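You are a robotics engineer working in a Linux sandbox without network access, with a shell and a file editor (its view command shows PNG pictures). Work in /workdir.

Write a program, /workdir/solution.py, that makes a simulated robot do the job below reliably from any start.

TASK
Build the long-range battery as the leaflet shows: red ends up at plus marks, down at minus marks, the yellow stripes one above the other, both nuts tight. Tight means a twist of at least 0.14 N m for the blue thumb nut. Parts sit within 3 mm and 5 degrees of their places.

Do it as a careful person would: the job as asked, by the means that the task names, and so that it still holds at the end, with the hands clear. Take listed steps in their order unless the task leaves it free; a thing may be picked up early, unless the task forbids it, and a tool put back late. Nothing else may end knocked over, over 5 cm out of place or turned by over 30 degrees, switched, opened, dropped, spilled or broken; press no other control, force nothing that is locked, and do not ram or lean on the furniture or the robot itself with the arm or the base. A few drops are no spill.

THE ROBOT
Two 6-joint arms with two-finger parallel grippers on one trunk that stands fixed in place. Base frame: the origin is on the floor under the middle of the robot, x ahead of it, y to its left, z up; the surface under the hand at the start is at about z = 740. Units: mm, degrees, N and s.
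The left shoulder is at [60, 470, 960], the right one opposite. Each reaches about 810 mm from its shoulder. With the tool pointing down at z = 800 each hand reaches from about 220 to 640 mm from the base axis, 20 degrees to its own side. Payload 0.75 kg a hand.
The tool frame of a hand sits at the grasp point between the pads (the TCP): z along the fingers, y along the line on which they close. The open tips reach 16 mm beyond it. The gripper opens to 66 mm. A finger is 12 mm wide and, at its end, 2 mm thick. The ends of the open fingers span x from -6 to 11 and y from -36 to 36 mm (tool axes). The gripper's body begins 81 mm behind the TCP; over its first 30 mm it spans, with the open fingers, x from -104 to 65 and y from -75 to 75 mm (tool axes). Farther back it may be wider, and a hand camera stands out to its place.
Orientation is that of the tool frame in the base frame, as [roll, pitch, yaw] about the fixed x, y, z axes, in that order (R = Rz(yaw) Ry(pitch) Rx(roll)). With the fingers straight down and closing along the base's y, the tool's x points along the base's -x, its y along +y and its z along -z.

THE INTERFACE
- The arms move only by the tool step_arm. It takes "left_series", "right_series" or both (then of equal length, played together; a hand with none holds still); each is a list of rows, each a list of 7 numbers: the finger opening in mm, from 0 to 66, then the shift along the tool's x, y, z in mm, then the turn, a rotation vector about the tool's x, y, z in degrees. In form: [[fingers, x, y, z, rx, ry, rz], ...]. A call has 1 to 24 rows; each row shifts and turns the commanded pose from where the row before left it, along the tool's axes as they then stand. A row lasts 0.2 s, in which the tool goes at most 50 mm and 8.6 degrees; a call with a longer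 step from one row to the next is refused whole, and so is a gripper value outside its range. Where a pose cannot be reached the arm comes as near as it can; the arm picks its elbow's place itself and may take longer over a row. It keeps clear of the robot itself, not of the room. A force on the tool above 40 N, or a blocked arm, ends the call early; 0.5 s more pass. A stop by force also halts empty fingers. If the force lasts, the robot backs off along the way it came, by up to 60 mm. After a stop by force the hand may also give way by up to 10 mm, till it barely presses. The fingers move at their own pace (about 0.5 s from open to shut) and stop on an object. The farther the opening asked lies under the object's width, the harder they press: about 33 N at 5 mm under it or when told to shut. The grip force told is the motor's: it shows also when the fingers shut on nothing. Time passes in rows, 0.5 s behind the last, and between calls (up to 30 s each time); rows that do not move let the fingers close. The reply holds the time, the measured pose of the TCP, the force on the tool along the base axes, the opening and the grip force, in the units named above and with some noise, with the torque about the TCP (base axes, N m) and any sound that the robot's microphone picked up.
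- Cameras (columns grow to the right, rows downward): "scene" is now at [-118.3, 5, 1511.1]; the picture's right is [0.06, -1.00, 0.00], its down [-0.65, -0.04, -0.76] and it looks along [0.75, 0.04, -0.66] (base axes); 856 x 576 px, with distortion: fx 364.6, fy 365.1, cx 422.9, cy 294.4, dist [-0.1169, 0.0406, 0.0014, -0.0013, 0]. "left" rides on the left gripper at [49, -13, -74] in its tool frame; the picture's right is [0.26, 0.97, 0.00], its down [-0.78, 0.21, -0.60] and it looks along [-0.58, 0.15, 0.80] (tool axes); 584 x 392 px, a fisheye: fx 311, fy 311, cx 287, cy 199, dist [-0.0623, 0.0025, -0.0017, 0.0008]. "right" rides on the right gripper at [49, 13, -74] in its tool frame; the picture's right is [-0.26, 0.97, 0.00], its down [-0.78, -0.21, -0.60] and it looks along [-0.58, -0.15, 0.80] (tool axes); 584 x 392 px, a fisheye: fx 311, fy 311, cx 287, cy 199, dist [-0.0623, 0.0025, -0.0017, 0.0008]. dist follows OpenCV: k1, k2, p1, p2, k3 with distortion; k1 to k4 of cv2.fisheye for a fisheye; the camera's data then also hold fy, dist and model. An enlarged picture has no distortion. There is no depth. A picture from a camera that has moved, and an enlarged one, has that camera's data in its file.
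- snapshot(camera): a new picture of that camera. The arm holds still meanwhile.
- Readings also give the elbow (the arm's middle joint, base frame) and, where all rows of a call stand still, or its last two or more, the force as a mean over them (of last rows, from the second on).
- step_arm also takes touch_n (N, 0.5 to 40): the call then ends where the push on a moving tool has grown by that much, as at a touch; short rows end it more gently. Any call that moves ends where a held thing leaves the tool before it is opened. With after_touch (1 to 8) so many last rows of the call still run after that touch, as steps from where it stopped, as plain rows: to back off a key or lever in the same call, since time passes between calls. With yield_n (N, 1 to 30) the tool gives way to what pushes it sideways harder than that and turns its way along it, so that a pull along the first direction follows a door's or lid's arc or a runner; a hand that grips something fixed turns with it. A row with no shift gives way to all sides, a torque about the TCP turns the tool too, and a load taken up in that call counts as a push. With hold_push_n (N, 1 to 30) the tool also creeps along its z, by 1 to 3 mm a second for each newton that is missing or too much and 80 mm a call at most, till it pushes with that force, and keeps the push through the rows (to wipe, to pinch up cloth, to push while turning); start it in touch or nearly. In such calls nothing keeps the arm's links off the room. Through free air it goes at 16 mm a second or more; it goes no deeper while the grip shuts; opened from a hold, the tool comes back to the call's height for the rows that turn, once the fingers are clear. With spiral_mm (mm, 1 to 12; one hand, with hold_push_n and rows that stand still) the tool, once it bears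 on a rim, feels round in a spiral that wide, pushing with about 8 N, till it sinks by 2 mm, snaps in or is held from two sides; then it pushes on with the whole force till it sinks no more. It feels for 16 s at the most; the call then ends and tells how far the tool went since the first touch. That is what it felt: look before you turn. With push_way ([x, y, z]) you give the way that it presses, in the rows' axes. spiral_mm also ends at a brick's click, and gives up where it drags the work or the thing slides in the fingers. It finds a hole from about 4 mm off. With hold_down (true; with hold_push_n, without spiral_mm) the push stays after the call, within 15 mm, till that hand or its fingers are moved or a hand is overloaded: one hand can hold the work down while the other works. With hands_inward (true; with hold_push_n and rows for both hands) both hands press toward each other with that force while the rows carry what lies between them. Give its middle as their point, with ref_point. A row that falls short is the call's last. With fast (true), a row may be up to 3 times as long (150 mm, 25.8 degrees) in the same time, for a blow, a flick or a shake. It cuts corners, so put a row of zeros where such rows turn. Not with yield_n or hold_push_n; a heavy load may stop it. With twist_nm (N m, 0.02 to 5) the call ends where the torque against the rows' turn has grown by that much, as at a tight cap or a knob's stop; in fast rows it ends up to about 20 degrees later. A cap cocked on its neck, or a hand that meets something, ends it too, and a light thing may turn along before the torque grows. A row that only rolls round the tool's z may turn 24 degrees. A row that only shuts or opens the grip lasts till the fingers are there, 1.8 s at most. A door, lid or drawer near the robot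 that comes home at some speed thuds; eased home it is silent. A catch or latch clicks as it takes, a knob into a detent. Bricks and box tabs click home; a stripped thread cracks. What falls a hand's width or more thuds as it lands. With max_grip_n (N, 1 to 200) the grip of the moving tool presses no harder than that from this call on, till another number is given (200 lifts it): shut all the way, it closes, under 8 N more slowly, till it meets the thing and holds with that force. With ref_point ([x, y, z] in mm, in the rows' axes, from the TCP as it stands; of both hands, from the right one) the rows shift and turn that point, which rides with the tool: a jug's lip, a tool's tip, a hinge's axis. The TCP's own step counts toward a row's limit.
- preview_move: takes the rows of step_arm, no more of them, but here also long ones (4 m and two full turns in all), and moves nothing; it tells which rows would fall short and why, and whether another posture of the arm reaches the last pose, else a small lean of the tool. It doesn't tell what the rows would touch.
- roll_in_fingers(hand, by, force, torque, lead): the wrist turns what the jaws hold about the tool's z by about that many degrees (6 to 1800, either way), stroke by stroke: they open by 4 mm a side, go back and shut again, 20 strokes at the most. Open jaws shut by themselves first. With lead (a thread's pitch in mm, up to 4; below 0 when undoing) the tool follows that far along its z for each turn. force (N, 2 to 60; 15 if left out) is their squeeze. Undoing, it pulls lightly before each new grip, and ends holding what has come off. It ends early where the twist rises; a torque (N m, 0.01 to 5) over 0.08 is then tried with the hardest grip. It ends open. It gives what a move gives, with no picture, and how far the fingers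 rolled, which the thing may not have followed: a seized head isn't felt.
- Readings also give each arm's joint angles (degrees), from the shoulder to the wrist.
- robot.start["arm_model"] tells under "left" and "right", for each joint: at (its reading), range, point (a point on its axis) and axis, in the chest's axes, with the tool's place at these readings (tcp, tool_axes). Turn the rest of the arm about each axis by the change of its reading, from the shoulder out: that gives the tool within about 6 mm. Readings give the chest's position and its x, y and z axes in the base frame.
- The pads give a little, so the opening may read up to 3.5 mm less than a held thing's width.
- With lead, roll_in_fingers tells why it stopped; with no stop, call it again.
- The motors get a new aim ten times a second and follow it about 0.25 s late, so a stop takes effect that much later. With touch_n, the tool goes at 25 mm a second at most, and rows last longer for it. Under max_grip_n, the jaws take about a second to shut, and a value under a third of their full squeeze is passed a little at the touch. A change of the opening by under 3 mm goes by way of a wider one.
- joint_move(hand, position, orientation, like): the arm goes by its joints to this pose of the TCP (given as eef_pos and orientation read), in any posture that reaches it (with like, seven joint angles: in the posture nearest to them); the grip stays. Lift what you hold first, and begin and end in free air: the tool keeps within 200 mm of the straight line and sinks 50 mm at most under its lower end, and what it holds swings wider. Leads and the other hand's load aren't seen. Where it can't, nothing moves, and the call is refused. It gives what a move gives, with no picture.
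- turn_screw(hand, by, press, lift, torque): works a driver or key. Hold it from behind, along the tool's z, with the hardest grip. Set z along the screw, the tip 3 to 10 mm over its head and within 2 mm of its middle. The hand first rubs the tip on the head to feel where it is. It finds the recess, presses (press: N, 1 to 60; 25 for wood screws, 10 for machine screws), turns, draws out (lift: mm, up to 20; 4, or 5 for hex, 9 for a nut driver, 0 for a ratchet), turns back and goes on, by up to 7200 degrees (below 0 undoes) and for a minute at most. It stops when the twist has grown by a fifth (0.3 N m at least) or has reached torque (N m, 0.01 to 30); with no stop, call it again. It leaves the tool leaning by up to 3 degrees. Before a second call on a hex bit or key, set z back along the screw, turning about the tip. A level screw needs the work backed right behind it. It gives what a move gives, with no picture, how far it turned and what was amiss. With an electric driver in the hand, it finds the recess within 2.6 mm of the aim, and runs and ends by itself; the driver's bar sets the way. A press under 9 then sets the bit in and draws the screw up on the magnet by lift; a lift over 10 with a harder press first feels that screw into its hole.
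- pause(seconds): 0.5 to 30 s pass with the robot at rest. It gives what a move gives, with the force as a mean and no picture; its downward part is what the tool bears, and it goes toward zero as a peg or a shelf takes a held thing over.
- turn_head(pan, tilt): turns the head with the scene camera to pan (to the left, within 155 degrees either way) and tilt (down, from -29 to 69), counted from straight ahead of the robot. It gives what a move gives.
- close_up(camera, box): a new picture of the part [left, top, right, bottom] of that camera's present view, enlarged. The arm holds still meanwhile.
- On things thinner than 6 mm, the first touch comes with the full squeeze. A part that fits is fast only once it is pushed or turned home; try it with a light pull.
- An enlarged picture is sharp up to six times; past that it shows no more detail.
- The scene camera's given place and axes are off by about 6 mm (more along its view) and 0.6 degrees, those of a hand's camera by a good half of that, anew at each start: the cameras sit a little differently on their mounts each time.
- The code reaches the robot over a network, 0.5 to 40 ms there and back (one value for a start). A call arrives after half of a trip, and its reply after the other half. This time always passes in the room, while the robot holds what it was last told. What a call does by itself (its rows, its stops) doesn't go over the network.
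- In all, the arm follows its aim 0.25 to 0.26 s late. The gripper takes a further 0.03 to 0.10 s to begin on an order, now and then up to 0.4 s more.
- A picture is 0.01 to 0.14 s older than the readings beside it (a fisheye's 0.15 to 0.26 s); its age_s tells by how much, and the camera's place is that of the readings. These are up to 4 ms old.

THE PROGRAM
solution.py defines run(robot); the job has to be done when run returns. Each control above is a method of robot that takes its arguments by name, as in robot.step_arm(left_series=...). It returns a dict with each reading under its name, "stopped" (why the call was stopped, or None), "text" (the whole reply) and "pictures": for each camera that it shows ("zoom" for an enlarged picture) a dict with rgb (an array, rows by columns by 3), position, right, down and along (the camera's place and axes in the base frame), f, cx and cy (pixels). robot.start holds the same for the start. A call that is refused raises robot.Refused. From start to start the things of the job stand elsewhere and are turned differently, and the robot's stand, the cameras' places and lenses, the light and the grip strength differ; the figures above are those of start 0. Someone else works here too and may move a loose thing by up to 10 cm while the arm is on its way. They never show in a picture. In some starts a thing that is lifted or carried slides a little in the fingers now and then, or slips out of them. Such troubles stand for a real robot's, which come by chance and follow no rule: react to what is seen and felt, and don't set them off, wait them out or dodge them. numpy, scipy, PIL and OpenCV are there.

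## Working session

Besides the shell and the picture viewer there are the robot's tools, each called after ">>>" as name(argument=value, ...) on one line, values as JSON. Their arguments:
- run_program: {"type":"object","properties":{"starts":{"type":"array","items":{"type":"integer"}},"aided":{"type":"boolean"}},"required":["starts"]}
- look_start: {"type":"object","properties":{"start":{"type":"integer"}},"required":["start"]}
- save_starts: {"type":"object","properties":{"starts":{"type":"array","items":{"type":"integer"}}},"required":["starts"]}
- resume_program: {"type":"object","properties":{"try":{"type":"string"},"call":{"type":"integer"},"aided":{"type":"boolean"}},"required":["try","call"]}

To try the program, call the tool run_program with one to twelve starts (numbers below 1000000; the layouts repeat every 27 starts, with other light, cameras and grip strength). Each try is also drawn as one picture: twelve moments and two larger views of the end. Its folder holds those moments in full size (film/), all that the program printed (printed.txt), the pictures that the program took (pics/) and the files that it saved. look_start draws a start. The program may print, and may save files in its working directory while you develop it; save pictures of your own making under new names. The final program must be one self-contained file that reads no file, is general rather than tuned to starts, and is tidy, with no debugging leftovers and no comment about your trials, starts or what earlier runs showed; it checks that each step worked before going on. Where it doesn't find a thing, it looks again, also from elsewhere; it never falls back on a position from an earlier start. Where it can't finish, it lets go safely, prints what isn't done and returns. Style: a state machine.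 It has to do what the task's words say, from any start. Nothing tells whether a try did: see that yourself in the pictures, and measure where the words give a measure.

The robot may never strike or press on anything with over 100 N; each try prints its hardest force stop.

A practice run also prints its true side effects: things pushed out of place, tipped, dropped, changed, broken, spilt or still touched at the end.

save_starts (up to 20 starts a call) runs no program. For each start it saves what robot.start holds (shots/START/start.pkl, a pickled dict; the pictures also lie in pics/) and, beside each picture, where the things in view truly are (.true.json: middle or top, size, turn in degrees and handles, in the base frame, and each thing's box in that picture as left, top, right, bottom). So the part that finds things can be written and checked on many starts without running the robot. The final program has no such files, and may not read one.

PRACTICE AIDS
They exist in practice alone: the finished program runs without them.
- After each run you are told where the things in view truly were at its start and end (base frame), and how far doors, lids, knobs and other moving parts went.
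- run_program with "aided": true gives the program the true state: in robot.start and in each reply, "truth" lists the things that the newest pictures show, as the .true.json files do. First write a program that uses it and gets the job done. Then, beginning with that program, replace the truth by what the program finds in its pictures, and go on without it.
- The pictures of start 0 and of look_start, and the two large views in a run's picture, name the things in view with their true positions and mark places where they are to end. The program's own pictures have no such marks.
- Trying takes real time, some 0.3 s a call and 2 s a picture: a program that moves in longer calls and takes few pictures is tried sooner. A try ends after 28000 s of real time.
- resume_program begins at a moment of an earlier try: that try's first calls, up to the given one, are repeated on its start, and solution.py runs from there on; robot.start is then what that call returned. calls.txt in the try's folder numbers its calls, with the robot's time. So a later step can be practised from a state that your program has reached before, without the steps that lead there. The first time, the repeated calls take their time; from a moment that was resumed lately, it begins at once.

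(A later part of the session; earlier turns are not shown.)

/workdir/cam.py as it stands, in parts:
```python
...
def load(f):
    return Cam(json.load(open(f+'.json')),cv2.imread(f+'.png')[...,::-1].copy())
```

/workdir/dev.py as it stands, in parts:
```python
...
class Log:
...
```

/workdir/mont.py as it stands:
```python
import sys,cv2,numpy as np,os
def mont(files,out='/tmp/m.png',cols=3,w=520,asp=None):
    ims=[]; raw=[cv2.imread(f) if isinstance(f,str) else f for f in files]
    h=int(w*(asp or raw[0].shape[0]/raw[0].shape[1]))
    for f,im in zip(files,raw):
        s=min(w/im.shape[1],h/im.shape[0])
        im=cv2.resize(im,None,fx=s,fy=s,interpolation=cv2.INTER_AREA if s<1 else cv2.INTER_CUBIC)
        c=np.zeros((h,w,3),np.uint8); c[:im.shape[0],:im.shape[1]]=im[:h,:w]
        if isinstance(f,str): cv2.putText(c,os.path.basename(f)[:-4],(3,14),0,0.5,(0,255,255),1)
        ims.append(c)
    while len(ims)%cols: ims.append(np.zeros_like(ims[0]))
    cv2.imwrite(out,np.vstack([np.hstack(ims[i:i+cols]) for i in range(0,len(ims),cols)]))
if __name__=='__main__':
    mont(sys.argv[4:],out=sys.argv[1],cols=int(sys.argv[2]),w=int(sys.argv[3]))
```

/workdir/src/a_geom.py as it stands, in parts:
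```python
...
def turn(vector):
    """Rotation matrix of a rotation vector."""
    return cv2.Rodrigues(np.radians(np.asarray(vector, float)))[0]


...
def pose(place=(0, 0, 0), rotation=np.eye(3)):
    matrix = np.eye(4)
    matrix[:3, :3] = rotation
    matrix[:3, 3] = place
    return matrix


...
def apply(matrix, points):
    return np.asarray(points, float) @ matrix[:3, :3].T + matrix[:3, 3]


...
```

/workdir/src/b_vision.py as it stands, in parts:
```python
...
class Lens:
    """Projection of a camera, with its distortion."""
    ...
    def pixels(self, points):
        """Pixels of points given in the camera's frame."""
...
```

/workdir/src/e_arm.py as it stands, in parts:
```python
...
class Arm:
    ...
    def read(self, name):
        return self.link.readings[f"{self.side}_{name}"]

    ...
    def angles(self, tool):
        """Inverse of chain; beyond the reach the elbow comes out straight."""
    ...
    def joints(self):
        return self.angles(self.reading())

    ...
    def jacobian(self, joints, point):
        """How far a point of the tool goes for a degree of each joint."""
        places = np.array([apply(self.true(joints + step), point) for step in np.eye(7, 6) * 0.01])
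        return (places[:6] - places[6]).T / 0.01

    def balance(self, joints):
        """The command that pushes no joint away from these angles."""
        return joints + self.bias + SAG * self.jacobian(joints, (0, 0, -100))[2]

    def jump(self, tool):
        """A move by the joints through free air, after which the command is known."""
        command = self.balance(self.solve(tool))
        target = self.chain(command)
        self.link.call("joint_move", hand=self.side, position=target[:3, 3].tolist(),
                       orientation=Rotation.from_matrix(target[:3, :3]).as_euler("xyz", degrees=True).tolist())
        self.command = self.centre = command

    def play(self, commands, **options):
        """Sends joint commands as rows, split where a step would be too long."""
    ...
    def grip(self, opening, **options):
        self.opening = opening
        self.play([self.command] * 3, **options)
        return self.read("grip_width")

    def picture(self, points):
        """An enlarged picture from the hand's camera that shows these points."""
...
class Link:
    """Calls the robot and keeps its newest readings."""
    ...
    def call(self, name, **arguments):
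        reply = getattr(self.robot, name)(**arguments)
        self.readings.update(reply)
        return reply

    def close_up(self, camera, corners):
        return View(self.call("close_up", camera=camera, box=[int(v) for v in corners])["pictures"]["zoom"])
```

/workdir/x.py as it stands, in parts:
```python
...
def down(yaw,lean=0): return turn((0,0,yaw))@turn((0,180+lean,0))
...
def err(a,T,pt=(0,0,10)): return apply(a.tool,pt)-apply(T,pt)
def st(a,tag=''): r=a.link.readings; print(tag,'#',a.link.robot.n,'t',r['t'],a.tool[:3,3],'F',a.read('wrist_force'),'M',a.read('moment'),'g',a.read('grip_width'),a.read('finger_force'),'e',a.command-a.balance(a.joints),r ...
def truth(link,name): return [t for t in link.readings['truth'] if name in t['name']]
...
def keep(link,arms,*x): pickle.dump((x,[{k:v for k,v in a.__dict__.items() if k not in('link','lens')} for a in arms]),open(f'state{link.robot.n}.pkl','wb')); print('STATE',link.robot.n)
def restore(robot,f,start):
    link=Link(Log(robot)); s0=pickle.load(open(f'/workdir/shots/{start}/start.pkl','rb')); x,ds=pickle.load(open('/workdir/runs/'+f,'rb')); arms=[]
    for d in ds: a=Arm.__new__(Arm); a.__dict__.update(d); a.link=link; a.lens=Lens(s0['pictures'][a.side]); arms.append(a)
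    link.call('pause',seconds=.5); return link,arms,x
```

```bash
cd /workdir && cat ana.py; cat > t13.py <<'EOF'
from x import *
s0=pickle.load(open('shots/5/start.pkl','rb'))
chain=[('013_start5',175),('014_start5',67),('016_start5',30),('018_start5',47),('019_start5',107)]
class K: pass
for side in ('left','right'):
    l=K(); l.robot=K(); l.robot.start=s0; l.readings=dict(s0); a=Arm(l,side); C=None; N=0; pq=None; rows=0
    for run_,upto in chain:
        for n,name,kw,d,dt in pickle.load(open(f'runs/{run_}/log.pkl','rb'))[:upto]:
            N+=1
            if name=='joint_move' and kw['hand']==side: C=pose(kw['position'],Rotation.from_euler('xyz',kw['orientation'],degrees=True).as_matrix()); print('JUMP')
            elif side+'_series' in kw and C is not None:
                for r in kw[side+'_series']: C=C@pose(r[1:4],turn(r[4:])); rows+=1
            else: continue
            if d['stopped']: print('STOP',d['stopped'])
            l.readings=d; q=a.joints
            if pq is not None and np.abs(q-pq)[2]>3 and abs(q-pq)[1]>1:
                e=a.angles(C)-q-SAG*a.jacobian(q,(0,0,-100))[2]-FRICTION*np.sign(q-pq)*(np.abs(q-pq)>1)
                k=a.lengths[0]*a.lengths[1]*np.sin(np.radians(q[2]))/np.sqrt(a.lengths[0]**2+a.lengths[1]**2+2*a.lengths[0]*a.lengths[1]*np.cos(np.radians(q[2])))*np.pi/180
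                if N%2: print(side[0],N,rows,q[[0,1,2,4]].round(0),'dir',np.sign(q-pq)[1:3],e,'radial %.1f'%(e[2]*k),'rep %.2f'%(d[side+'_joint angles'][3]-q[2]))
            pq=q
EOF
python3 t13.py
```

```text
from lib import *
from dev import rpy
def replay(run,start,side):
    class R: pass
    R.start=pickle.load(open(f'shots/{start}/start.pkl','rb')); link=Link(R); a=Arm(link,side); C=None; out=[]
    for n,name,kw,d,_ in pickle.load(open(f'runs/{run}/log.pkl','rb')):
        link.readings.update(d); path=[]
        if name=='joint_move' and kw['hand']==side: C=pose(kw['position'],rpy(kw['orientation']))
        elif name=='step_arm' and side+'_series' in kw:
            for r in kw[side+'_series']: C=C@pose(r[1:4],turn(r[4:])); path.append(a.angles(C))
        elif name!='pause': continue
        if C is not None: out.append((n,name,a.angles(C),a.joints,np.array(path),d))
    return a,out
if __name__=='__main__':
    a,out=replay(sys.argv[1],int(sys.argv[2]),sys.argv[3]); pc=pm=0
    for n,name,c,m,path,d in out:
        if int(sys.argv[4])<=n<=int(sys.argv[5]): print(n,len(path),'dc',c-pc,'dm',m-pm,'e',c-m)
        pc,pm=c,m
    print(m)
JUMP
l 17 18 [-47.  42.  72.  66.] dir [ 1. -1.] [ 0.18 -0.21  0.    0.13  0.1   0.08] radial 0.0 rep 11.21
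l 19 30 [-63.  33. 100.  40.] dir [-1.  1.] [ 0.03 -0.06 -0.06 -0.61  0.07  0.43] radial -0.3 rep 11.20
l 21 53 [-33.  36.  91.  49.] dir [ 1. -1.] [-0.08  0.04 -0.04  0.08 -0.03  0.18] radial -0.2 rep 11.16
l 23 65 [-58.  58.  41.  45.] dir [ 1. -1.] [ 0.41  0.27 -0.26  0.01  0.39  0.16] radial -0.5 rep 11.07
l 31 102 [-56.  33.  86.  40.] dir [-1.  1.] [-0.02 -0.08  0.02 -0.07  0.26 -0.15] radial 0.1 rep 11.13
l 47 165 [-45.  63.  39.  64.] dir [1. 1.] [ 0.01  0.4  -0.48  0.03  0.39  0.1 ] radial -0.9 rep 11.07
l 51 184 [-45.  62.  27.  78.] dir [-1. -1.] [ 0.12 -0.8   0.7  -0.13 -0.72 -0.11] radial 0.9 rep 11.18
l 57 202 [-47.  39.  83.  48.] dir [1. 1.] [-0.08 -0.01  0.04 -0.2   0.02  0.07] radial 0.1 rep 11.16
l 91 301 [-47.  37.  80.  53.] dir [-1. -1.] [ 0.03 -0.12  0.36  0.17 -0.46 -0.26] radial 1.2 rep 11.11
l 93 320 [ -7.  19. 115.  48.] dir [1. 1.] [-0.04 -0.13  0.01 -0.17  0.01  0.39] radial 0.0 rep 11.22
l 97 339 [ -7.  10. 108.  64.] dir [-1. -1.] [ 0.12  0.11  0.31 -0.25 -0.42  0.19] radial 1.3 rep 11.22
l 103 362 [-49.  51.  60.  71.] dir [1. 1.] [ 0.07 -0.23  0.29 -0.18  0.    0.08] radial 0.8 rep 11.10
l 123 418 [-49.  49.  60.  74.] dir [-1. -1.] [ 0.03 -0.33  0.17 -0.07 -0.29 -0.21] radial 0.4 rep 11.27
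l 125 434 [-53.  62.  40.  64.] dir [1. 1.] [ 0.14 -0.18  0.77 -0.22 -0.48  0.37] radial 1.4 rep 11.03
l 129 454 [-53.  59.  32.  76.] dir [-1. -1.] [ 0.06 -0.76  0.75 -0.17 -0.29 -0.21] radial 1.1 rep 11.08
l 135 473 [-51.  37.  86.  49.] dir [1. 1.] [-0.04 -0.31  0.32 -0.61 -0.23  0.37] radial 1.2 rep 11.15
l 153 532 [-33.  60.  32.  62.] dir [ 1. -1.] [-0.29 -0.56  1.33  0.02 -0.65  0.11] radial 1.9 rep 11.14
l 161 568 [-59.  31.  85.  49.] dir [-1.  1.] [ 0.09  0.1  -0.27 -0.31  0.11 -0.13] radial -1.0 rep 11.08
l 177 628 [-5. 31. 81. 55.] dir [-1. -1.] [ 0.19  0.11 -0.12 -0.28  0.1   0.41] radial -0.4 rep 11.19
l 185 680 [-48.  44.  64.  86.] dir [ 1. -1.] [ 0.15 -0.26  0.21 -0.1  -0.24 -0.24] radial 0.6 rep 11.17
l 207 750 [-51.  53.  47.  94.] dir [-1. -1.] [ 0.06 -0.58  0.5  -0.14 -0.2  -0.05] radial 1.1 rep 11.21
l 209 770 [  0.  -8. 117.  71.] dir [-1.  1.] [ 0.34  0.04  0.32 -0.04 -0.01  0.36] radial 1.5 rep 11.20
l 225 800 [-63.  56.  63.  63.] dir [1. 1.] [ 0.18 -0.54  0.89 -0.05 -0.71  0.01] radial 2.4 rep 11.20
l 241 857 [-62.  47.  55.  80.] dir [-1. -1.] [ 0.06 -0.32  0.52 -0.06 -0.51 -0.35] radial 1.3 rep 11.20
l 245 870 [-60.  36.  69.  76.] dir [-1.  1.] [-0.02 -0.21  0.49 -0.1  -0.13 -0.1 ] radial 1.5 rep 11.13
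l 327 1212 [-42.  46.  54.  82.] dir [-1. -1.] [ 0.07 -0.32  0.14 -0.03  0.17  0.2 ] radial 0.3 rep 11.11
l 345 1247 [-66.  63.  20.  98.] dir [ 1. -1.] [ 0.43 -1.53  3.44 -0.11 -2.19 -0.08] radial 3.2 rep 10.74
l 363 1318 [-66.  64.  24.  93.] dir [-1. -1.] [ 0.2  -1.69  2.59 -0.04 -1.55 -0.11] radial 2.9 rep 11.12
l 365 1325 [-52.  37.  72.  72.] dir [-1.  1.] [-0.11 -0.7   0.73 -0.17  0.05  0.03] radial 2.3 rep 11.16
JUMP
r 9 25 [60. 51. 67. 30.] dir [ 1. -1.] [-0.11  0.11 -0.35 -0.35  0.64  0.25] radial -1.0 rep 11.17
r 15 76 [  2.  -5. 115.  70.] dir [-1.  1.] [ 0.08  0.43  0.12 -0.03  0.22  0.28] radial 0.5 rep 11.23
r 211 97 [39. 41. 86. 57.] dir [1. 1.] [-0.51 -0.25 -0.02  0.25 -0.06 -0.49] radial -0.1 rep 11.14
r 217 122 [39. 33. 79. 71.] dir [-1. -1.] [-0.11 -0.14  0.01 -0.18 -0.07  0.32] radial 0.0 rep 11.33
r 219 131 [65. 55. 40. 87.] dir [ 1. -1.] [-0.21  0.13 -0.42 -0.2   0.25  0.29] radial -0.8 rep 11.34
r 223 186 [ -0.  -8. 117.  72.] dir [-1.  1.] [-0.11  0.36  0.18 -0.16 -0.05 -0.06] radial 0.8 rep 11.24
r 329 199 [32. 50. 45. 87.] dir [ 1. -1.] [-0.25  0.34 -0.23 -0.04 -0.05 -0.09] radial -0.5 rep 11.24
r 341 272 [61. 56. 69. 58.] dir [1. 1.] [-0.26 -0.03  0.17  0.09 -0.43 -0.21] radial 0.5 rep 11.16
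r 343 287 [61. 44. 61. 78.] dir [-1. -1.] [-0.13 -0.11 -0.05 -0.09 -0.02  0.3 ] radial -0.1 rep 11.16
```

```bash
cd /workdir && cat > solution.py <<'EOF'
import sys; sys.path.insert(0,'/workdir')
from x import *
def run(robot):
    link,(L,Q),(H,held,cells,corr)=restore(robot,'019_start5/state90.pkl',5); a=L; sx,sy=STUDS[0]; a.command[5]=160
    def show(tag):
        p=apply(inv(H)@a.tool,(0,0,16.5))-(sx,sy,0)
        print(tag,link.robot.n,'j6 %.1f'%a.joints[5],'e6 %.2f'%(a.command-a.joints)[5],'Mz',a.read('moment')[2],'Fz',a.read('wrist_force')[2],'g',a.read('grip_width'),p.round(1),[(t["centre"][2],t["yaw"]) for n in ("nut","holder") for t in truth(link,n) if t['centre'][2]>760],link.readings.get('sound',''))
    def spin(to,step=23,**kw):
        d=to-a.command[5]; n=int(np.ceil(abs(d)/step)); 
        for f in range(0,n,24):
            r=link.call('step_arm',left_series=[[float(a.opening),0,0,0,0,0,d/n]]*min(24,n-f),**kw)
            if r['stopped']: a.command=a.joints; a.centre=a.balance(a.joints); print(r['stopped']); return False
        a.command=np.r_[a.command[:5],to]; a.centre=np.r_[a.centre[:5],to]; return True
    a.grip(34); spin(-160); a.grip(0); keep(link,(L,Q),H,held,cells,corr); n=0
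    for k in range(2):
      for to in range(-150,161,10):
        spin(to,5); show('slow')
        n+=a.read('moment')[2]>.17
        if n>5: return
      a.grip(34); spin(-160); a.grip(0); keep(link,(L,Q),H,held,cells,corr)
EOF
```

```text
(no output)
```

>>> resume_program(try="019_start5", call=426, aided=true)

```text
start 5: the program ran to its end; ended at 703 s after 74 calls; force stops 0; side effects: lr nut1 is still touched; picture: runs/020_start5/film.png
truly, at the start (base frame, mm): cell holder middle [396.0, 113.0, 784.0], turned 9.0 degrees; teal cell middle [502.0, 45.0, 775.0], turned 144.0 degrees; teal cell middle [435.0, -93.0, 780.0], turned -90.0 degrees; teal cell middle [369.0, 440.0, 775.0], turned 26.0 degrees; teal cell middle [435.0, -9.0, 780.0], turned -90.0 degrees; teal cell middle [587.0, -51.0, 775.0], turned 170.0 degrees; teal cell middle [616.0, 123.0, 780.0], turned -87.0 degrees; contact lid middle [544.0, 457.0, 751.0], turned -78.0 degrees; blue thumb nut middle [402.0, -199.0, 747.0], turned 153.0 degrees; blue thumb nut middle [514.0, -199.0, 747.0], turned 101.0 degrees; cell rack middle [435.0, -51.0, 750.0], turned -90.0 degrees
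truly, at the end (base frame, mm): cell holder middle [399.0, 122.0, 784.0], turned 5.0 degrees; teal cell middle [587.0, -51.0, 775.0], turned 170.0 degrees; teal cell middle [376.0, 98.0, 779.0], turned -75.0 degrees; contact lid middle [398.0, 122.0, 825.0], turned 5.0 degrees; blue thumb nut middle [447.0, 135.0, 828.0], turned -53.0 degrees; blue thumb nut middle [349.0, 127.0, 826.0], turned -104.0 degrees; cell rack middle [434.0, -48.0, 750.0], turned -89.0 degrees; cell rack middle [612.0, 165.0, 750.0], turned -88.0 degrees; flight stack plate middle [403.0, -698.0, 751.0], turned -87.0 degrees; blue motor arm middle [405.0, -781.0, 760.0], turned 4.0 degrees; red motor arm middle [400.0, -853.0, 760.0], turned 2.0 degrees
8.0, -52.0), (827.0, 104.0), (784.0, 6.0)] 
slow 50 j6 -51.0 e6 0.97 Mz 0.1 Fz 0.2 g 17.8 [ 1.   1.4 83.8] [(828.0, -52.0), (827.0, 95.0), (784.0, 6.0)] 
slow 51 j6 -40.9 e6 0.88 Mz 0.07 Fz 0.5 g 17.8 [ 1.   1.5 83.8] [(828.0, -52.0), (827.0, 84.0), (784.0, 6.0)] 
slow 52 j6 -31.0 e6 0.98 Mz 0.09 Fz 0.9 g 17.8 [ 1.   1.7 83.9] [(828.0, -52.0), (827.0, 75.0), (784.0, 6.0)] 
slow 53 j6 -20.8 e6 0.77 Mz 0.07 Fz -1.2 g 17.8 [ 1.   1.6 83.8] [(828.0, -52.0), (827.0, 64.0), (784.0, 6.0)] 
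slow 54 j6 -11.1 e6 1.14 Mz 0.08 Fz -1.0 g 17.8 [ 0.9  2.  83.7] [(828.0, -52.0), (827.0, 55.0), (784.0, 6.0)] 
slow 55 j6 -0.6 e6 0.60 Mz 0.1 Fz 0.2 g 17.8 [ 1.   1.9 83.8] [(828.0, -52.0), (827.0, 44.0), (784.0, 6.0)] 
slow 56 j6 9.4 e6 0.56 Mz 0.07 Fz 0.1 g 17.8 [ 1.   1.9 83.8] [(828.0, -52.0), (827.0, 34.0), (784.0, 6.0)] 
slow 57 j6 19.5 e6 0.51 Mz 0.04 Fz 0.6 g 17.8 [ 1.   1.9 83.8] [(828.0, -52.0), (827.0, 24.0), (784.0, 6.0)] 
slow 58 j6 29.2 e6 0.82 Mz 0.08 Fz 0.6 g 17.8 [ 1.1  1.9 83.7] [(828.0, -52.0), (827.0, 15.0), (784.0, 6.0)] 
slow 59 j6 39.0 e6 1.01 Mz 0.12 Fz -1.0 g 17.8 [ 1.2  1.8 83.8] [(828.0, -52.0), (827.0, 5.0), (784.0, 6.0)] 
slow 60 j6 49.0 e6 0.96 Mz 0.07 Fz 0.2 g 17.8 [ 1.2  1.8 83.7] [(828.0, -52.0), (827.0, -5.0), (784.0, 6.0)] 
slow 61 j6 58.8 e6 1.20 Mz 0.1 Fz -0.8 g 17.8 [ 1.3  1.9 83.7] [(828.0, -52.0), (827.0, -15.0), (784.0, 6.0)] 
slow 62 j6 69.0 e6 0.95 Mz 0.06 Fz 0.8 g 17.8 [ 1.3  1.6 83.8] [(828.0, -52.0), (827.0, -25.0), (784.0, 6.0)] 
slow 63 j6 78.9 e6 1.10 Mz 0.11 Fz -0.5 g 17.8 [ 1.5  1.8 83.7] [(828.0, -52.0), (827.0, -35.0), (784.0, 6.0)] 
slow 64 j6 89.2 e6 0.80 Mz 0.11 Fz 0.8 g 17.8 [ 1.3  1.5 83.7] [(828.0, -52.0), (827.0, -45.0), (784.0, 6.0)] 
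slow 65 j6 99.0 e6 0.99 Mz 0.15 Fz -0.7 g 17.8 [ 1.5  2.2 83.8] [(828.0, -52.0), (827.0, -55.0), (784.0, 5.0)] 
slow 66 j6 109.3 e6 0.67 Mz 0.07 Fz -0.3 g 17.8 [ 1.3  1.8 83.8] [(828.0, -52.0), (827.0, -65.0), (784.0, 6.0)] 
slow 67 j6 118.8 e6 1.16 Mz 0.15 Fz 0.8 g 17.8 [ 1.3  1.8 83.7] [(828.0, -52.0), (826.0, -75.0), (784.0, 6.0)] 
slow 68 j6 128.7 e6 1.25 Mz 0.17 Fz 0.5 g 17.8 [ 1.3  2.3 83.6] [(828.0, -52.0), (826.0, -85.0), (784.0, 5.0)] 
slow 69 j6 139.4 e6 0.62 Mz 0.09 Fz -0.4 g 17.8 [ 1.4  2.3 83.7] [(828.0, -52.0), (826.0, -95.0), (784.0, 5.0)] 
slow 70 j6 149.0 e6 0.99 Mz 0.19 Fz 0.8 g 17.8 [ 1.3  2.8 83.4] [(828.0, -53.0), (826.0, -102.0), (784.0, 5.0)] 
slow 71 j6 158.9 e6 1.07 Mz 0.17 Fz 0.7 g 17.4 [ 1.8  2.6 83.4] [(828.0, -53.0), (826.0, -104.0), (784.0, 5.0)] 
STATE 74
```

```bash
cd /workdir && cut -c1-240 runs/020_start5/printed.txt | head -42
```

```text
STATE 4
slow 5 j6 -150.7 e6 0.67 Mz 0.06 Fz -0.1 g 17.8 [ 0.8  1.4 84.3] [(828.0, -52.0), (828.0, 153.0), (784.0, 6.0)] 
slow 6 j6 -140.9 e6 0.88 Mz 0.07 Fz -0.5 g 17.8 [ 0.8  1.3 84.3] [(828.0, -52.0), (828.0, 143.0), (784.0, 6.0)] 
slow 7 j6 -131.2 e6 1.21 Mz 0.08 Fz 0.0 g 17.8 [ 0.8  1.4 84.3] [(828.0, -52.0), (828.0, 133.0), (784.0, 6.0)] 
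slow 8 j6 -120.6 e6 0.56 Mz 0.04 Fz 0.0 g 17.8 [ 0.8  1.3 84.3] [(828.0, -52.0), (828.0, 123.0), (784.0, 6.0)] 
slow 9 j6 -110.7 e6 0.71 Mz 0.09 Fz 0.2 g 17.8 [ 0.9  1.5 84.3] [(828.0, -52.0), (828.0, 113.0), (784.0, 6.0)] 
slow 10 j6 -100.7 e6 0.72 Mz 0.05 Fz -0.7 g 17.8 [ 0.8  1.  84.3] [(828.0, -52.0), (828.0, 103.0), (784.0, 6.0)] 
slow 11 j6 -91.1 e6 1.05 Mz 0.07 Fz 0.5 g 17.8 [ 0.8  1.2 84.3] [(828.0, -52.0), (828.0, 93.0), (784.0, 6.0)] 
slow 12 j6 -81.0 e6 1.00 Mz 0.09 Fz -0.3 g 17.8 [ 0.8  1.2 84.3] [(828.0, -52.0), (828.0, 83.0), (784.0, 6.0)] 
slow 13 j6 -70.8 e6 0.75 Mz 0.07 Fz -0.2 g 17.8 [ 0.9  1.4 84.3] [(828.0, -52.0), (828.0, 73.0), (784.0, 6.0)] 
slow 14 j6 -61.0 e6 0.97 Mz 0.09 Fz 0.1 g 17.8 [ 0.9  1.4 84.3] [(828.0, -52.0), (828.0, 63.0), (784.0, 6.0)] 
slow 15 j6 -50.6 e6 0.60 Mz 0.04 Fz 0.3 g 17.8 [ 0.9  1.3 84.3] [(828.0, -52.0), (828.0, 53.0), (784.0, 6.0)] 
slow 16 j6 -40.9 e6 0.90 Mz 0.11 Fz -0.6 g 17.8 [ 0.8  1.3 84.2] [(828.0, -52.0), (828.0, 43.0), (784.0, 6.0)] 
slow 17 j6 -30.8 e6 0.75 Mz 0.09 Fz 0.0 g 17.8 [ 0.8  1.4 84.2] [(828.0, -52.0), (827.0, 33.0), (784.0, 6.0)] 
slow 18 j6 -20.8 e6 0.78 Mz 0.05 Fz -0.3 g 17.8 [ 0.9  1.5 84.2] [(828.0, -52.0), (827.0, 23.0), (784.0, 6.0)] 
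slow 19 j6 -10.4 e6 0.40 Mz 0.01 Fz -0.1 g 17.8 [ 0.8  1.5 84.1] [(828.0, -52.0), (827.0, 13.0), (784.0, 6.0)] 
slow 20 j6 -1.0 e6 1.03 Mz 0.08 Fz 0.0 g 17.8 [ 0.8  1.5 83.9] [(828.0, -52.0), (827.0, 3.0), (784.0, 6.0)] 
slow 21 j6 9.2 e6 0.78 Mz 0.09 Fz -0.5 g 17.8 [ 0.9  1.4 83.9] [(828.0, -52.0), (827.0, -7.0), (784.0, 6.0)] 
slow 22 j6 19.2 e6 0.83 Mz 0.1 Fz -0.5 g 17.8 [ 0.9  1.4 83.9] [(828.0, -52.0), (827.0, -17.0), (784.0, 6.0)] 
slow 23 j6 29.4 e6 0.62 Mz 0.04 Fz -0.5 g 17.8 [ 1.   1.4 83.8] [(828.0, -52.0), (827.0, -27.0), (784.0, 6.0)] 
slow 24 j6 39.2 e6 0.85 Mz 0.12 Fz -0.5 g 17.8 [ 1.   1.6 83.9] [(828.0, -52.0), (827.0, -37.0), (784.0, 6.0)] 
slow 25 j6 48.8 e6 1.17 Mz 0.06 Fz 0.0 g 17.8 [ 1.1  1.6 83.9] [(828.0, -52.0), (827.0, -46.0), (784.0, 6.0)] 
slow 26 j6 59.4 e6 0.63 Mz 0.06 Fz 0.0 g 17.8 [ 1.1  1.5 83.8] [(828.0, -52.0), (827.0, -57.0), (784.0, 6.0)] 
slow 27 j6 69.1 e6 0.89 Mz 0.1 Fz 0.3 g 17.8 [ 1.1  1.5 83.8] [(828.0, -52.0), (827.0, -67.0), (784.0, 6.0)] 
slow 28 j6 78.9 e6 1.06 Mz 0.08 Fz -0.9 g 17.8 [ 1.1  1.5 83.8] [(828.0, -52.0), (827.0, -76.0), (784.0, 6.0)] 
slow 29 j6 89.1 e6 0.91 Mz 0.06 Fz 1.0 g 17.8 [ 1.1  1.6 83.8] [(828.0, -52.0), (827.0, -86.0), (784.0, 6.0)] 
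slow 30 j6 99.4 e6 0.60 Mz 0.07 Fz 0.2 g 17.8 [ 1.   1.4 83.7] [(828.0, -52.0), (827.0, -97.0), (784.0, 6.0)] 
slow 31 j6 109.1 e6 0.93 Mz 0.11 Fz 0.4 g 17.8 [ 1.1  1.6 83.7] [(828.0, -52.0), (827.0, -106.0), (784.0, 6.0)] 
slow 32 j6 119.5 e6 0.48 Mz 0.03 Fz -0.1 g 17.8 [ 1.   1.4 83.7] [(828.0, -52.0), (827.0, -117.0), (784.0, 6.0)] 
slow 33 j6 129.3 e6 0.73 Mz 0.08 Fz 0.4 g 17.8 [ 1.1  1.6 83.6] [(828.0, -52.0), (827.0, -127.0), (784.0, 6.0)] 
slow 34 j6 139.2 e6 0.84 Mz 0.06 Fz 0.0 g 17.8 [ 1.1  1.6 83.6] [(828.0, -52.0), (827.0, -136.0), (784.0, 6.0)] 
slow 35 j6 149.2 e6 0.81 Mz 0.08 Fz 0.0 g 17.8 [ 1.   1.7 83.5] [(828.0, -52.0), (827.0, -146.0), (784.0, 6.0)] 
slow 36 j6 159.4 e6 0.61 Mz 0.06 Fz 0.3 g 17.8 [ 1.1  1.7 83.6] [(828.0, -52.0), (827.0, -157.0), (784.0, 6.0)] 
STATE 39
slow 40 j6 -150.5 e6 0.47 Mz 0.08 Fz 0.2 g 17.8 [ 0.9  1.5 84.1] [(828.0, -52.0), (827.0, -166.0), (784.0, 6.0)] 
slow 41 j6 -141.0 e6 1.00 Mz 0.09 Fz 2.8 g 17.8 [ 0.9  1.4 83.9] [(828.0, -52.0), (827.0, -175.0), (784.0, 6.0)] 
slow 42 j6 -130.5 e6 0.47 Mz 0.08 Fz -0.4 g 17.8 [ 0.9  1.5 84. ] [(828.0, -52.0), (827.0, 174.0), (784.0, 6.0)] 
slow 43 j6 -120.8 e6 0.83 Mz 0.09 Fz 0.7 g 17.8 [ 0.9  1.5 84. ] [(828.0, -52.0), (827.0, 164.0), (784.0, 6.0)] 
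slow 44 j6 -111.0 e6 0.99 Mz 0.06 Fz 0.0 g 17.8 [ 1.   1.6 84. ] [(828.0, -52.0), (827.0, 154.0), (784.0, 6.0)] 
slow 45 j6 -101.0 e6 1.04 Mz 0.07 Fz 0.2 g 17.8 [ 0.9  1.6 84. ] [(828.0, -52.0), (827.0, 145.0), (784.0, 6.0)] 
slow 46 j6 -91.0 e6 1.00 Mz 0.09 Fz 0.3 g 17.8 [ 1.   1.8 84. ] [(828.0, -52.0), (827.0, 135.0), (784.0, 6.0)] 
slow 47 j6 -80.7 e6 0.70 Mz 0.06 Fz 0.5 g 17.8 [ 0.9  1.6 83.9] [(828.0, -52.0), (827.0, 124.0), (784.0, 6.0)] 
```

```bash
cd /workdir && python3 - <<'EOF'
s=open('solution.py').read()
s=s.replace("restore(robot,'019_start5/state90.pkl',5); a=L; sx,sy=STUDS[0]; a.command[5]=160","restore(robot,'020_start5/state74.pkl',5); a=L; sx,sy=STUDS[0]")
s=s[:s.index("    a.grip(34); spin(-160); a.grip(0); keep")]
s=s.replace("'g',a.read('grip_width'),","'g',a.read('grip_width'),a.read('finger_force'),")
s+='''    show('s')
    for to in list(range(-158,-140,2))+list(range(-140,-60,8)): spin(to,2); show('slow')
    a.picture(apply(H,box((-75,-25),(-15,35),(80,100))))
    spin(-62); show('rest'); a.play([a.command+(0,.9,0,0,0,0)]*2); show('press')
    for to in range(-56,0,6): spin(to,2); show('slow')
    spin(60,12); show('fast')
'''
open('solution.py','w').write(s)
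EOF
```

```text
(no output)
```

>>> resume_program(try="020_start5", call=500, aided=true)

```text
start 5: the program ran to its end; ended at 739 s after 34 calls; force stops 0; side effects: lr nut1 is still touched; picture: runs/021_start5/film.png
truly, at the start (base frame, mm): cell holder middle [396.0, 113.0, 784.0], turned 9.0 degrees; teal cell middle [502.0, 45.0, 775.0], turned 144.0 degrees; teal cell middle [435.0, -93.0, 780.0], turned -90.0 degrees; teal cell middle [369.0, 440.0, 775.0], turned 26.0 degrees; teal cell middle [435.0, -9.0, 780.0], turned -90.0 degrees; teal cell middle [587.0, -51.0, 775.0], turned 170.0 degrees; teal cell middle [616.0, 123.0, 780.0], turned -87.0 degrees; contact lid middle [544.0, 457.0, 751.0], turned -78.0 degrees; blue thumb nut middle [402.0, -199.0, 747.0], turned 153.0 degrees; blue thumb nut middle [514.0, -199.0, 747.0], turned 101.0 degrees; cell rack middle [435.0, -51.0, 750.0], turned -90.0 degrees
truly, at the end (base frame, mm): cell holder middle [402.0, 95.0, 784.0], turned -22.0 degrees; teal cell middle [417.0, 65.0, 779.0], turned -80.0 degrees; teal cell middle [394.0, 74.0, 779.0], turned 10.0 degrees; teal cell middle [587.0, -51.0, 775.0], turned 170.0 degrees; teal cell middle [371.0, 84.0, 779.0], turned -102.0 degrees; contact lid middle [402.0, 95.0, 825.0], turned -22.0 degrees; blue thumb nut middle [451.0, 85.0, 828.0], turned -79.0 degrees; blue thumb nut middle [360.0, 121.0, 826.0], turned -176.0 degrees; cell rack middle [434.0, -48.0, 750.0], turned -89.0 degrees; cell rack middle [612.0, 165.0, 750.0], turned -88.0 degrees; flight stack plate middle [403.0, -698.0, 751.0], turned -87.0 degrees; blue motor arm middle [405.0, -781.0, 760.0], turned 4.0 degrees; red motor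 arm middle [400.0, -853.0, 760.0], turned 2.0 degrees

slow 14 j6 -116.8 e6 0.79 Mz 0.13 Fz -0.7 g 17.0 32.0 [ 1.2  2.5 84.1] [(828.0, -55.0), (826.0, -123.0), (784.0, 2.0)] 
slow 15 j6 -109.3 e6 1.30 Mz 0.3 Fz 0.4 g 16.6 32.1 [ 0.9  2.5 84. ] [(828.0, -56.0), (826.0, -128.0), (784.0, 2.0)] 
slow 16 j6 -101.0 e6 1.04 Mz 0.15 Fz -0.6 g 16.6 32.2 [ 1.7  2.3 84. ] [(828.0, -58.0), (826.0, -135.0), (784.0, 0.0)] 
slow 17 j6 -93.3 e6 1.32 Mz 0.35 Fz 0.9 g 16.6 31.6 [ 1.6  2.4 84. ] [(828.0, -60.0), (826.0, -143.0), (784.0, -2.0)] 
slow 18 j6 -85.4 e6 1.43 Mz 0.36 Fz 0.3 g 16.6 32.0 [ 2.2  2.3 84. ] [(828.0, -62.0), (826.0, -150.0), (784.0, -4.0)] 
slow 19 j6 -77.2 e6 1.15 Mz 0.25 Fz 0.1 g 16.6 32.1 [ 2.9  2.6 84.1] [(828.0, -67.0), (826.0, -158.0), (784.0, -10.0)] 
slow 20 j6 -69.2 e6 1.23 Mz 0.14 Fz 0.4 g 16.6 32.0 [ 3.4  2.5 84.2] [(828.0, -75.0), (826.0, -166.0), (784.0, -18.0)] 
rest 22 j6 -63.2 e6 1.19 Mz 0.14 Fz -0.3 g 16.6 31.8 [ 3.2  3.1 84.1] [(828.0, -80.0), (826.0, -172.0), (784.0, -23.0)] 
press 23 j6 -62.9 e6 0.87 Mz 0.2 Fz 4.4 g 16.6 32.4 [ 3.5  3.2 84. ] [(828.0, -80.0), (826.0, -172.0), (784.0, -23.0)] 
slow 24 j6 -57.0 e6 0.95 Mz 0.06 Fz 8.4 g 15.9 32.0 [ 2.5  3.6 83.8] [(828.0, -80.0), (826.0, -172.0), (784.0, -23.0)] 
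slow 25 j6 -51.6 e6 1.63 Mz 0.41 Fz 8.2 g 15.5 31.9 [ 2.   4.1 83.8] [(828.0, -81.0), (826.0, -173.0), (784.0, -23.0)] 
slow 26 j6 -44.7 e6 0.70 Mz 0.15 Fz 9.6 g 14.4 31.9 [ 1.6  5.1 84. ] [(828.0, -81.0), (826.0, -173.0), (784.0, -23.0)] 
slow 27 j6 -39.6 e6 1.63 Mz 0.46 Fz 11.5 g 14.1 31.9 [ 1.4  5.7 83.9] [(828.0, -81.0), (826.0, -174.0), (784.0, -23.0)] 
slow 28 j6 -33.0 e6 1.04 Mz 0.15 Fz 10.2 g 13.3 31.8 [ 1.8  6.3 83.9] [(828.0, -81.0), (826.0, -178.0), (784.0, -23.0)] 
slow 29 j6 -27.1 e6 1.12 Mz 0.22 Fz 8.2 g 12.2 32.1 [ 1.9  7.1 83.8] [(828.0, -81.0), (826.0, -178.0), (784.0, -24.0)] 
slow 30 j6 -21.0 e6 1.00 Mz 0.12 Fz 10.0 g 10.7 32.1 [ 2.5  7.8 84. ] [(828.0, -81.0), (826.0, -178.0), (784.0, -24.0)] 
slow 31 j6 -15.1 e6 1.11 Mz 0.26 Fz 12.7 g 9.2 32.2 [ 2.9  8.6 83.7] [(828.0, -81.0), (826.0, -178.0), (784.0, -24.0)] 
stopped in row 3 (left hand): the held thing left the tool; the commanded pose is now the measured one
slow 32 j6 -9.3 e6 0.00 Mz -0.01 Fz -0.3 g 0.0 22.2 [ 2.2  7.7 83.5] [(828.0, -79.0), (826.0, -176.0), (784.0, -22.0)] 
slow 33 j6 -2.7 e6 0.74 Mz 0.05 Fz 0.5 g 0.0 22.5 [ 2.6  7.4 83.5] [(828.0, -79.0), (826.0, -176.0), (784.0, -22.0)] 
fast 34 j6 59.6 e6 0.36 Mz 0.05 Fz 1.7 g 0.0 22.3 [ 6.2 10.4 83.4] [(828.0, -79.0), (826.0, -176.0), (784.0, -22.0)]
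```

```bash
cd /workdir && cut -c1-240 runs/021_start5/printed.txt | head -12
```

```text
s 1 j6 -160.5 e6 0.48 Mz -0.05 Fz 0.2 g 17.4 32.0 [ 2.   1.6 84. ] [(828.0, -53.0), (826.0, -104.0), (784.0, 5.0)] 
slow 2 j6 -158.9 e6 0.95 Mz 0.13 Fz 1.0 g 17.4 32.2 [ 2.   1.4 84. ] [(828.0, -53.0), (826.0, -104.0), (784.0, 5.0)] 
slow 3 j6 -157.4 e6 1.42 Mz 0.21 Fz 0.0 g 17.4 32.2 [ 2.   1.4 84.1] [(828.0, -53.0), (826.0, -105.0), (784.0, 5.0)] 
slow 4 j6 -155.0 e6 1.02 Mz 0.19 Fz 0.2 g 17.4 31.7 [ 1.9  1.5 84. ] [(828.0, -53.0), (826.0, -106.0), (784.0, 5.0)] 
slow 5 j6 -153.3 e6 1.25 Mz 0.2 Fz -0.9 g 17.4 31.6 [ 2.2  2.5 84. ] [(828.0, -54.0), (826.0, -107.0), (784.0, 4.0)] 
slow 6 j6 -151.1 e6 1.07 Mz 0.17 Fz -0.5 g 17.4 31.9 [ 2.3  2.7 84. ] [(828.0, -54.0), (826.0, -109.0), (784.0, 4.0)] 
slow 7 j6 -149.4 e6 1.44 Mz 0.22 Fz 0.4 g 17.4 32.4 [ 2.3  2.7 84. ] [(828.0, -54.0), (826.0, -110.0), (784.0, 4.0)] 
slow 8 j6 -147.2 e6 1.19 Mz 0.28 Fz 0.2 g 17.4 32.2 [ 2.3  2.6 84. ] [(828.0, -54.0), (826.0, -112.0), (784.0, 4.0)] 
slow 9 j6 -145.4 e6 1.37 Mz 0.24 Fz -0.3 g 17.4 31.9 [ 2.3  2.6 84. ] [(828.0, -54.0), (826.0, -114.0), (784.0, 4.0)] 
slow 10 j6 -143.5 e6 1.51 Mz 0.24 Fz -0.3 g 17.4 32.2 [ 2.3  2.6 84. ] [(828.0, -54.0), (826.0, -115.0), (784.0, 4.0)] 
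slow 11 j6 -141.3 e6 1.35 Mz 0.25 Fz 0.1 g 17.4 31.6 [ 2.4  2.7 84. ] [(828.0, -54.0), (826.0, -117.0), (784.0, 4.0)] 
slow 12 j6 -133.4 e6 1.35 Mz 0.21 Fz -1.0 g 17.4 32.3 [ 2.4  2.7 84. ] [(828.0, -54.0), (826.0, -122.0), (784.0, 3.0)] 
```

```bash
cd /workdir && cat > solution.py <<'EOF'
import sys; sys.path.insert(0,'/workdir')
from x import *
def run(robot):
    link=Link(Log(robot)); arms=[Arm(link,s) for s in ('left','right')]
    for a,s in zip(arms,(1,-1)):
        a.jump(pose((300,s*500,990),down(s*7)))
    r=link.call('turn_head',pan=6,tilt=52)
    d=r['pictures']['scene'] if 'scene' in r['pictures'] else link.call('snapshot',camera='scene')['pictures']['scene']
    print(list(r['pictures'])); lens=Lens(d)
    def zoom(points,least=72):
        px=lens.pixels(apply(inv(lens.frame),points)); c=(px.min(0)+px.max(0))/2; half=max(least,*(np.ptp(px,axis=0)/2*(1,856/576)))*np.array([1,576/856])
        c=np.clip(c,half,lens.size-half); v=link.close_up('scene',np.r_[c-half,c+half]); print(c,half,v.focal); return v
    zoom(np.vstack([box((215,770),(70,600),(740,)),[(720,300,830)]])); T=list(link.readings['truth'])
    zoom(np.vstack([box((215,770),(-460,70),(740,)),[(720,-200,830)]])); T+=link.readings['truth']
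    for name in ('holder','lid'):
        t=[t for t in T if name in t['name']][0]; zoom(np.array([t['centre']]))
    json.dump(list({(t['name'],tuple(t['centre'])):t for t in T}.values()),open('truth.json','w'))
EOF
```

```text
(no output)
```

>>> run_program(starts=[0,1,2,3], aided=true)

```text
start 0: the program ran to its end; ended at 5 s after 8 calls; force stops 0; side effects: none; picture: runs/022_start0/film.png
truly, at the start (base frame, mm): cell holder middle [559.0, 0.0, 784.0], turned -148.0 degrees; teal cell middle [456.0, 40.0, 775.0], turned -110.0 degrees; teal cell middle [320.0, -43.0, 780.0], turned -125.0 degrees; teal cell middle [594.0, 200.0, 775.0], turned 113.0 degrees; teal cell middle [369.0, 26.0, 780.0], turned -125.0 degrees; teal cell middle [576.0, 271.0, 775.0], turned -139.0 degrees; teal cell middle [400.0, 206.0, 780.0], turned -61.0 degrees; contact lid middle [563.0, 441.0, 751.0], turned 102.0 degrees; blue thumb nut middle [459.0, -111.0, 747.0], turned 9.0 degrees; blue thumb nut middle [404.0, -144.0, 747.0], turned 75.0 degrees; cell rack middle [379.0, 243.0, 750.0], turned -61.0 degrees; cell rack middle [344.0, -9.0, 750.0], turned -125.0 degrees
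truly, at the end (base frame, mm): cell holder middle [559.0, 0.0, 784.0], turned -148.0 degrees; teal cell middle [456.0, 40.0, 775.0], turned -110.0 degrees; teal cell middle [320.0, -43.0, 780.0], turned -125.0 degrees; teal cell middle [594.0, 200.0, 775.0], turned 113.0 degrees; teal cell middle [369.0, 26.0, 780.0], turned -125.0 degrees; teal cell middle [576.0, 271.0, 775.0], turned -139.0 degrees; teal cell middle [400.0, 206.0, 780.0], turned -61.0 degrees; contact lid middle [563.0, 441.0, 751.0], turned 102.0 degrees; blue thumb nut middle [459.0, -111.0, 747.0], turned 9.0 degrees; blue thumb nut middle [404.0, -144.0, 747.0], turned 75.0 degrees; flight stack plate middle [403.0, -698.0, 751.0], turned -87.0 degrees; cell rack middle [379.0, 243.0, 750.0], turned -61.0 degrees; blue motor arm middle [405.0, -781.0, 760.0], turned 4.0 degrees; red motor arm middle [400.0, -853.0, 760.0], turned 2.0 degrees
[]
[313.71 289.13] [133.97  90.15] [1100.3 1100.3]
[529.13 304.61] [139.68  93.99] [1054. 1054.]
[452.34 256.58] [72.   48.45] [2128.2 2128.2]
[298.62 252.54] [72.   48.45] [2060.2 2060.2]

start 1: the program ran to its end; ended at 5 s after 8 calls; force stops 0; side effects: none; picture: runs/022_start1/film.png
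truly, at the start (base frame, mm): cell holder middle [541.0, 38.0, 784.0], turned 16.0 degrees; teal cell middle [332.0, -186.0, 775.0], turned -66.0 degrees; teal cell middle [371.0, -77.0, 780.0], turned -65.0 degrees; teal cell middle [358.0, 296.0, 775.0], turned -29.0 degrees; teal cell middle [335.0, -1.0, 780.0], turned -65.0 degrees; teal cell middle [590.0, 142.0, 775.0], turned 123.0 degrees; teal cell middle [476.0, 163.0, 780.0], turned -103.0 degrees; contact lid middle [602.0, 494.0, 751.0], turned -89.0 degrees; blue thumb nut middle [630.0, -71.0, 747.0], turned -178.0 degrees; blue thumb nut middle [552.0, -200.0, 747.0], turned -46.0 degrees; cell rack middle [485.0, 204.0, 750.0], turned -103.0 degrees; cell rack middle [353.0, -39.0, 750.0], turned -65.0 degrees; leaflet middle [808.0, 101.0, 873.0], turned -90.0 degrees
truly, at the end (base frame, mm): cell holder middle [541.0, 38.0, 784.0], turned 16.0 degrees; teal cell middle [332.0, -186.0, 775.0], turned -66.0 degrees; teal cell middle [371.0, -77.0, 780.0], turned -65.0 degrees; teal cell middle [358.0, 296.0, 775.0], turned -29.0 degrees; teal cell middle [335.0, -1.0, 780.0], turned -65.0 degrees; teal cell middle [590.0, 142.0, 775.0], turned 123.0 degrees; teal cell middle [476.0, 163.0, 780.0], turned -103.0 degrees; contact lid middle [602.0, 494.0, 751.0], turned -89.0 degrees; blue thumb nut middle [630.0, -71.0, 747.0], turned -178.0 degrees; blue thumb nut middle [552.0, -200.0, 747.0], turned -46.0 degrees; flight stack plate middle [403.0, -698.0, 751.0], turned -87.0 degrees; blue motor arm middle [405.0, -781.0, 760.0], turned 4.0 degrees; cell rack middle [485.0, 204.0, 750.0], turned -103.0 degrees; red motor arm middle [400.0, -853.0, 760.0], turned 2.0 degrees
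[]
[296.84 288.25] [154.38 103.88] [1099.3 1099.3]
[545.33 305.94] [160.89 108.26] [1048.4 1048.4]
[439.88 255.  ] [72.   48.45] [2456.2 2456.2]
[264.83 234.  ] [72.   48.45] [2343.3 2343.3]

start 2: the program ran to its end; ended at 5 s after 8 calls; force stops 0; side effects: none; picture: runs/022_start2/film.png
truly, at the start (base frame, mm): cell holder middle [557.0, 11.0, 784.0], turned 21.0 degrees; teal cell middle [457.0, -303.0, 775.0], turned 72.0 degrees; teal cell middle [524.0, -216.0, 780.0], turned -59.0 degrees; teal cell middle [709.0, 270.0, 775.0], turned -4.0 degrees; teal cell middle [481.0, -144.0, 780.0], turned -59.0 degrees; teal cell middle [398.0, 24.0, 775.0], turned -122.0 degrees; teal cell middle [471.0, 140.0, 780.0], turned -90.0 degrees; contact lid middle [423.0, 441.0, 751.0], turned -90.0 degrees; blue thumb nut middle [530.0, -80.0, 747.0], turned 113.0 degrees; blue thumb nut middle [602.0, -305.0, 747.0], turned -91.0 degrees; cell rack middle [471.0, 182.0, 750.0], turned -90.0 degrees; cell rack middle [503.0, -180.0, 750.0], turned -59.0 degrees
truly, at the end (base frame, mm): cell holder middle [557.0, 11.0, 784.0], turned 21.0 degrees; teal cell middle [457.0, -303.0, 775.0], turned 72.0 degrees; teal cell middle [524.0, -216.0, 780.0], turned -59.0 degrees; teal cell middle [709.0, 270.0, 775.0], turned -4.0 degrees; teal cell middle [481.0, -144.0, 780.0], turned -59.0 degrees; teal cell middle [398.0, 24.0, 775.0], turned -122.0 degrees; teal cell middle [471.0, 140.0, 780.0], turned -90.0 degrees; contact lid middle [423.0, 441.0, 751.0], turned -90.0 degrees; blue thumb nut middle [530.0, -80.0, 747.0], turned 113.0 degrees; blue thumb nut middle [602.0, -305.0, 747.0], turned -91.0 degrees; flight stack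 plate middle [453.0, -748.0, 751.0], turned -87.0 degrees; cell rack middle [471.0, 182.0, 750.0], turned -90.0 degrees; cell rack middle [503.0, -180.0, 750.0], turned -59.0 degrees; blue motor arm middle [455.0, -831.0, 760.0], turned 4.0 degrees
[]
[279.34 287.31] [176.11 118.51] [1104.9 1104.9]
[562.57 307.64] [183.6  123.54] [1054.3 1054.3]
[456.19 244.81] [72.   48.45] [2811. 2811.]
[238.   288.87] [72.   48.45] [2705.7 2705.7]

start 3: the program ran to its end; ended at 5 s after 8 calls; force stops 0; side effects: none; picture: runs/022_start3/film.png
truly, at the start (base frame, mm): cell holder middle [548.0, 39.0, 784.0], turned -81.0 degrees; teal cell middle [347.0, -283.0, 775.0], turned -118.0 degrees; teal cell middle [364.0, -126.0, 780.0], turned -112.0 degrees; teal cell middle [399.0, 244.0, 775.0], turned -43.0 degrees; teal cell middle [396.0, -48.0, 780.0], turned -112.0 degrees; teal cell middle [505.0, 154.0, 775.0], turned -152.0 degrees; teal cell middle [521.0, 256.0, 780.0], turned -78.0 degrees; contact lid middle [692.0, 362.0, 751.0], turned -149.0 degrees; blue thumb nut middle [606.0, -155.0, 747.0], turned -146.0 degrees; blue thumb nut middle [471.0, -268.0, 747.0], turned -6.0 degrees; cell rack middle [380.0, -87.0, 750.0], turned -112.0 degrees
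truly, at the end (base frame, mm): cell holder middle [548.0, 39.0, 784.0], turned -81.0 degrees; teal cell middle [347.0, -283.0, 775.0], turned -118.0 degrees; teal cell middle [364.0, -126.0, 780.0], turned -112.0 degrees; teal cell middle [399.0, 244.0, 775.0], turned -43.0 degrees; teal cell middle [396.0, -48.0, 780.0], turned -112.0 degrees; teal cell middle [505.0, 154.0, 775.0], turned -152.0 degrees; teal cell middle [521.0, 256.0, 780.0], turned -78.0 degrees; contact lid middle [692.0, 362.0, 751.0], turned -149.0 degrees; blue thumb nut middle [606.0, -155.0, 747.0], turned -146.0 degrees; blue thumb nut middle [471.0, -268.0, 747.0], turned -6.0 degrees; flight stack plate middle [403.0, -698.0, 751.0], turned -87.0 degrees; cell rack middle [512.0, 297.0, 750.0], turned -78.0 degrees; blue motor arm middle [405.0, -781.0, 760.0], turned 4.0 degrees; red motor arm middle [400.0, -853.0, 760.0], turned 2.0 degrees
[]
[312.01 288.36] [137.07  92.23] [1105.1 1105.1]
[532.1  304.61] [143.09  96.28] [1055. 1055.]
[438.69 257.07] [72.   48.45] [2182.5 2182.5]
[335.08 222.07] [72.   48.45] [2122.1 2122.1]
```

```bash
cd /workdir; ls runs | tail -5; ls runs/022_start0/pics; python3 mont.py /tmp/m.png 4 470 runs/022_start*/pics/*zoom.png
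```

```text
021_start5
022_start0
022_start1
022_start2
022_start3
000_left.json
000_left.png
000_right.json
000_right.png
000_scene.json
000_scene.png
004_scene.json
004_scene.png
005_zoom.json
005_zoom.png
006_zoom.json
006_zoom.png
007_zoom.json
007_zoom.png
008_zoom.json
008_zoom.png
```

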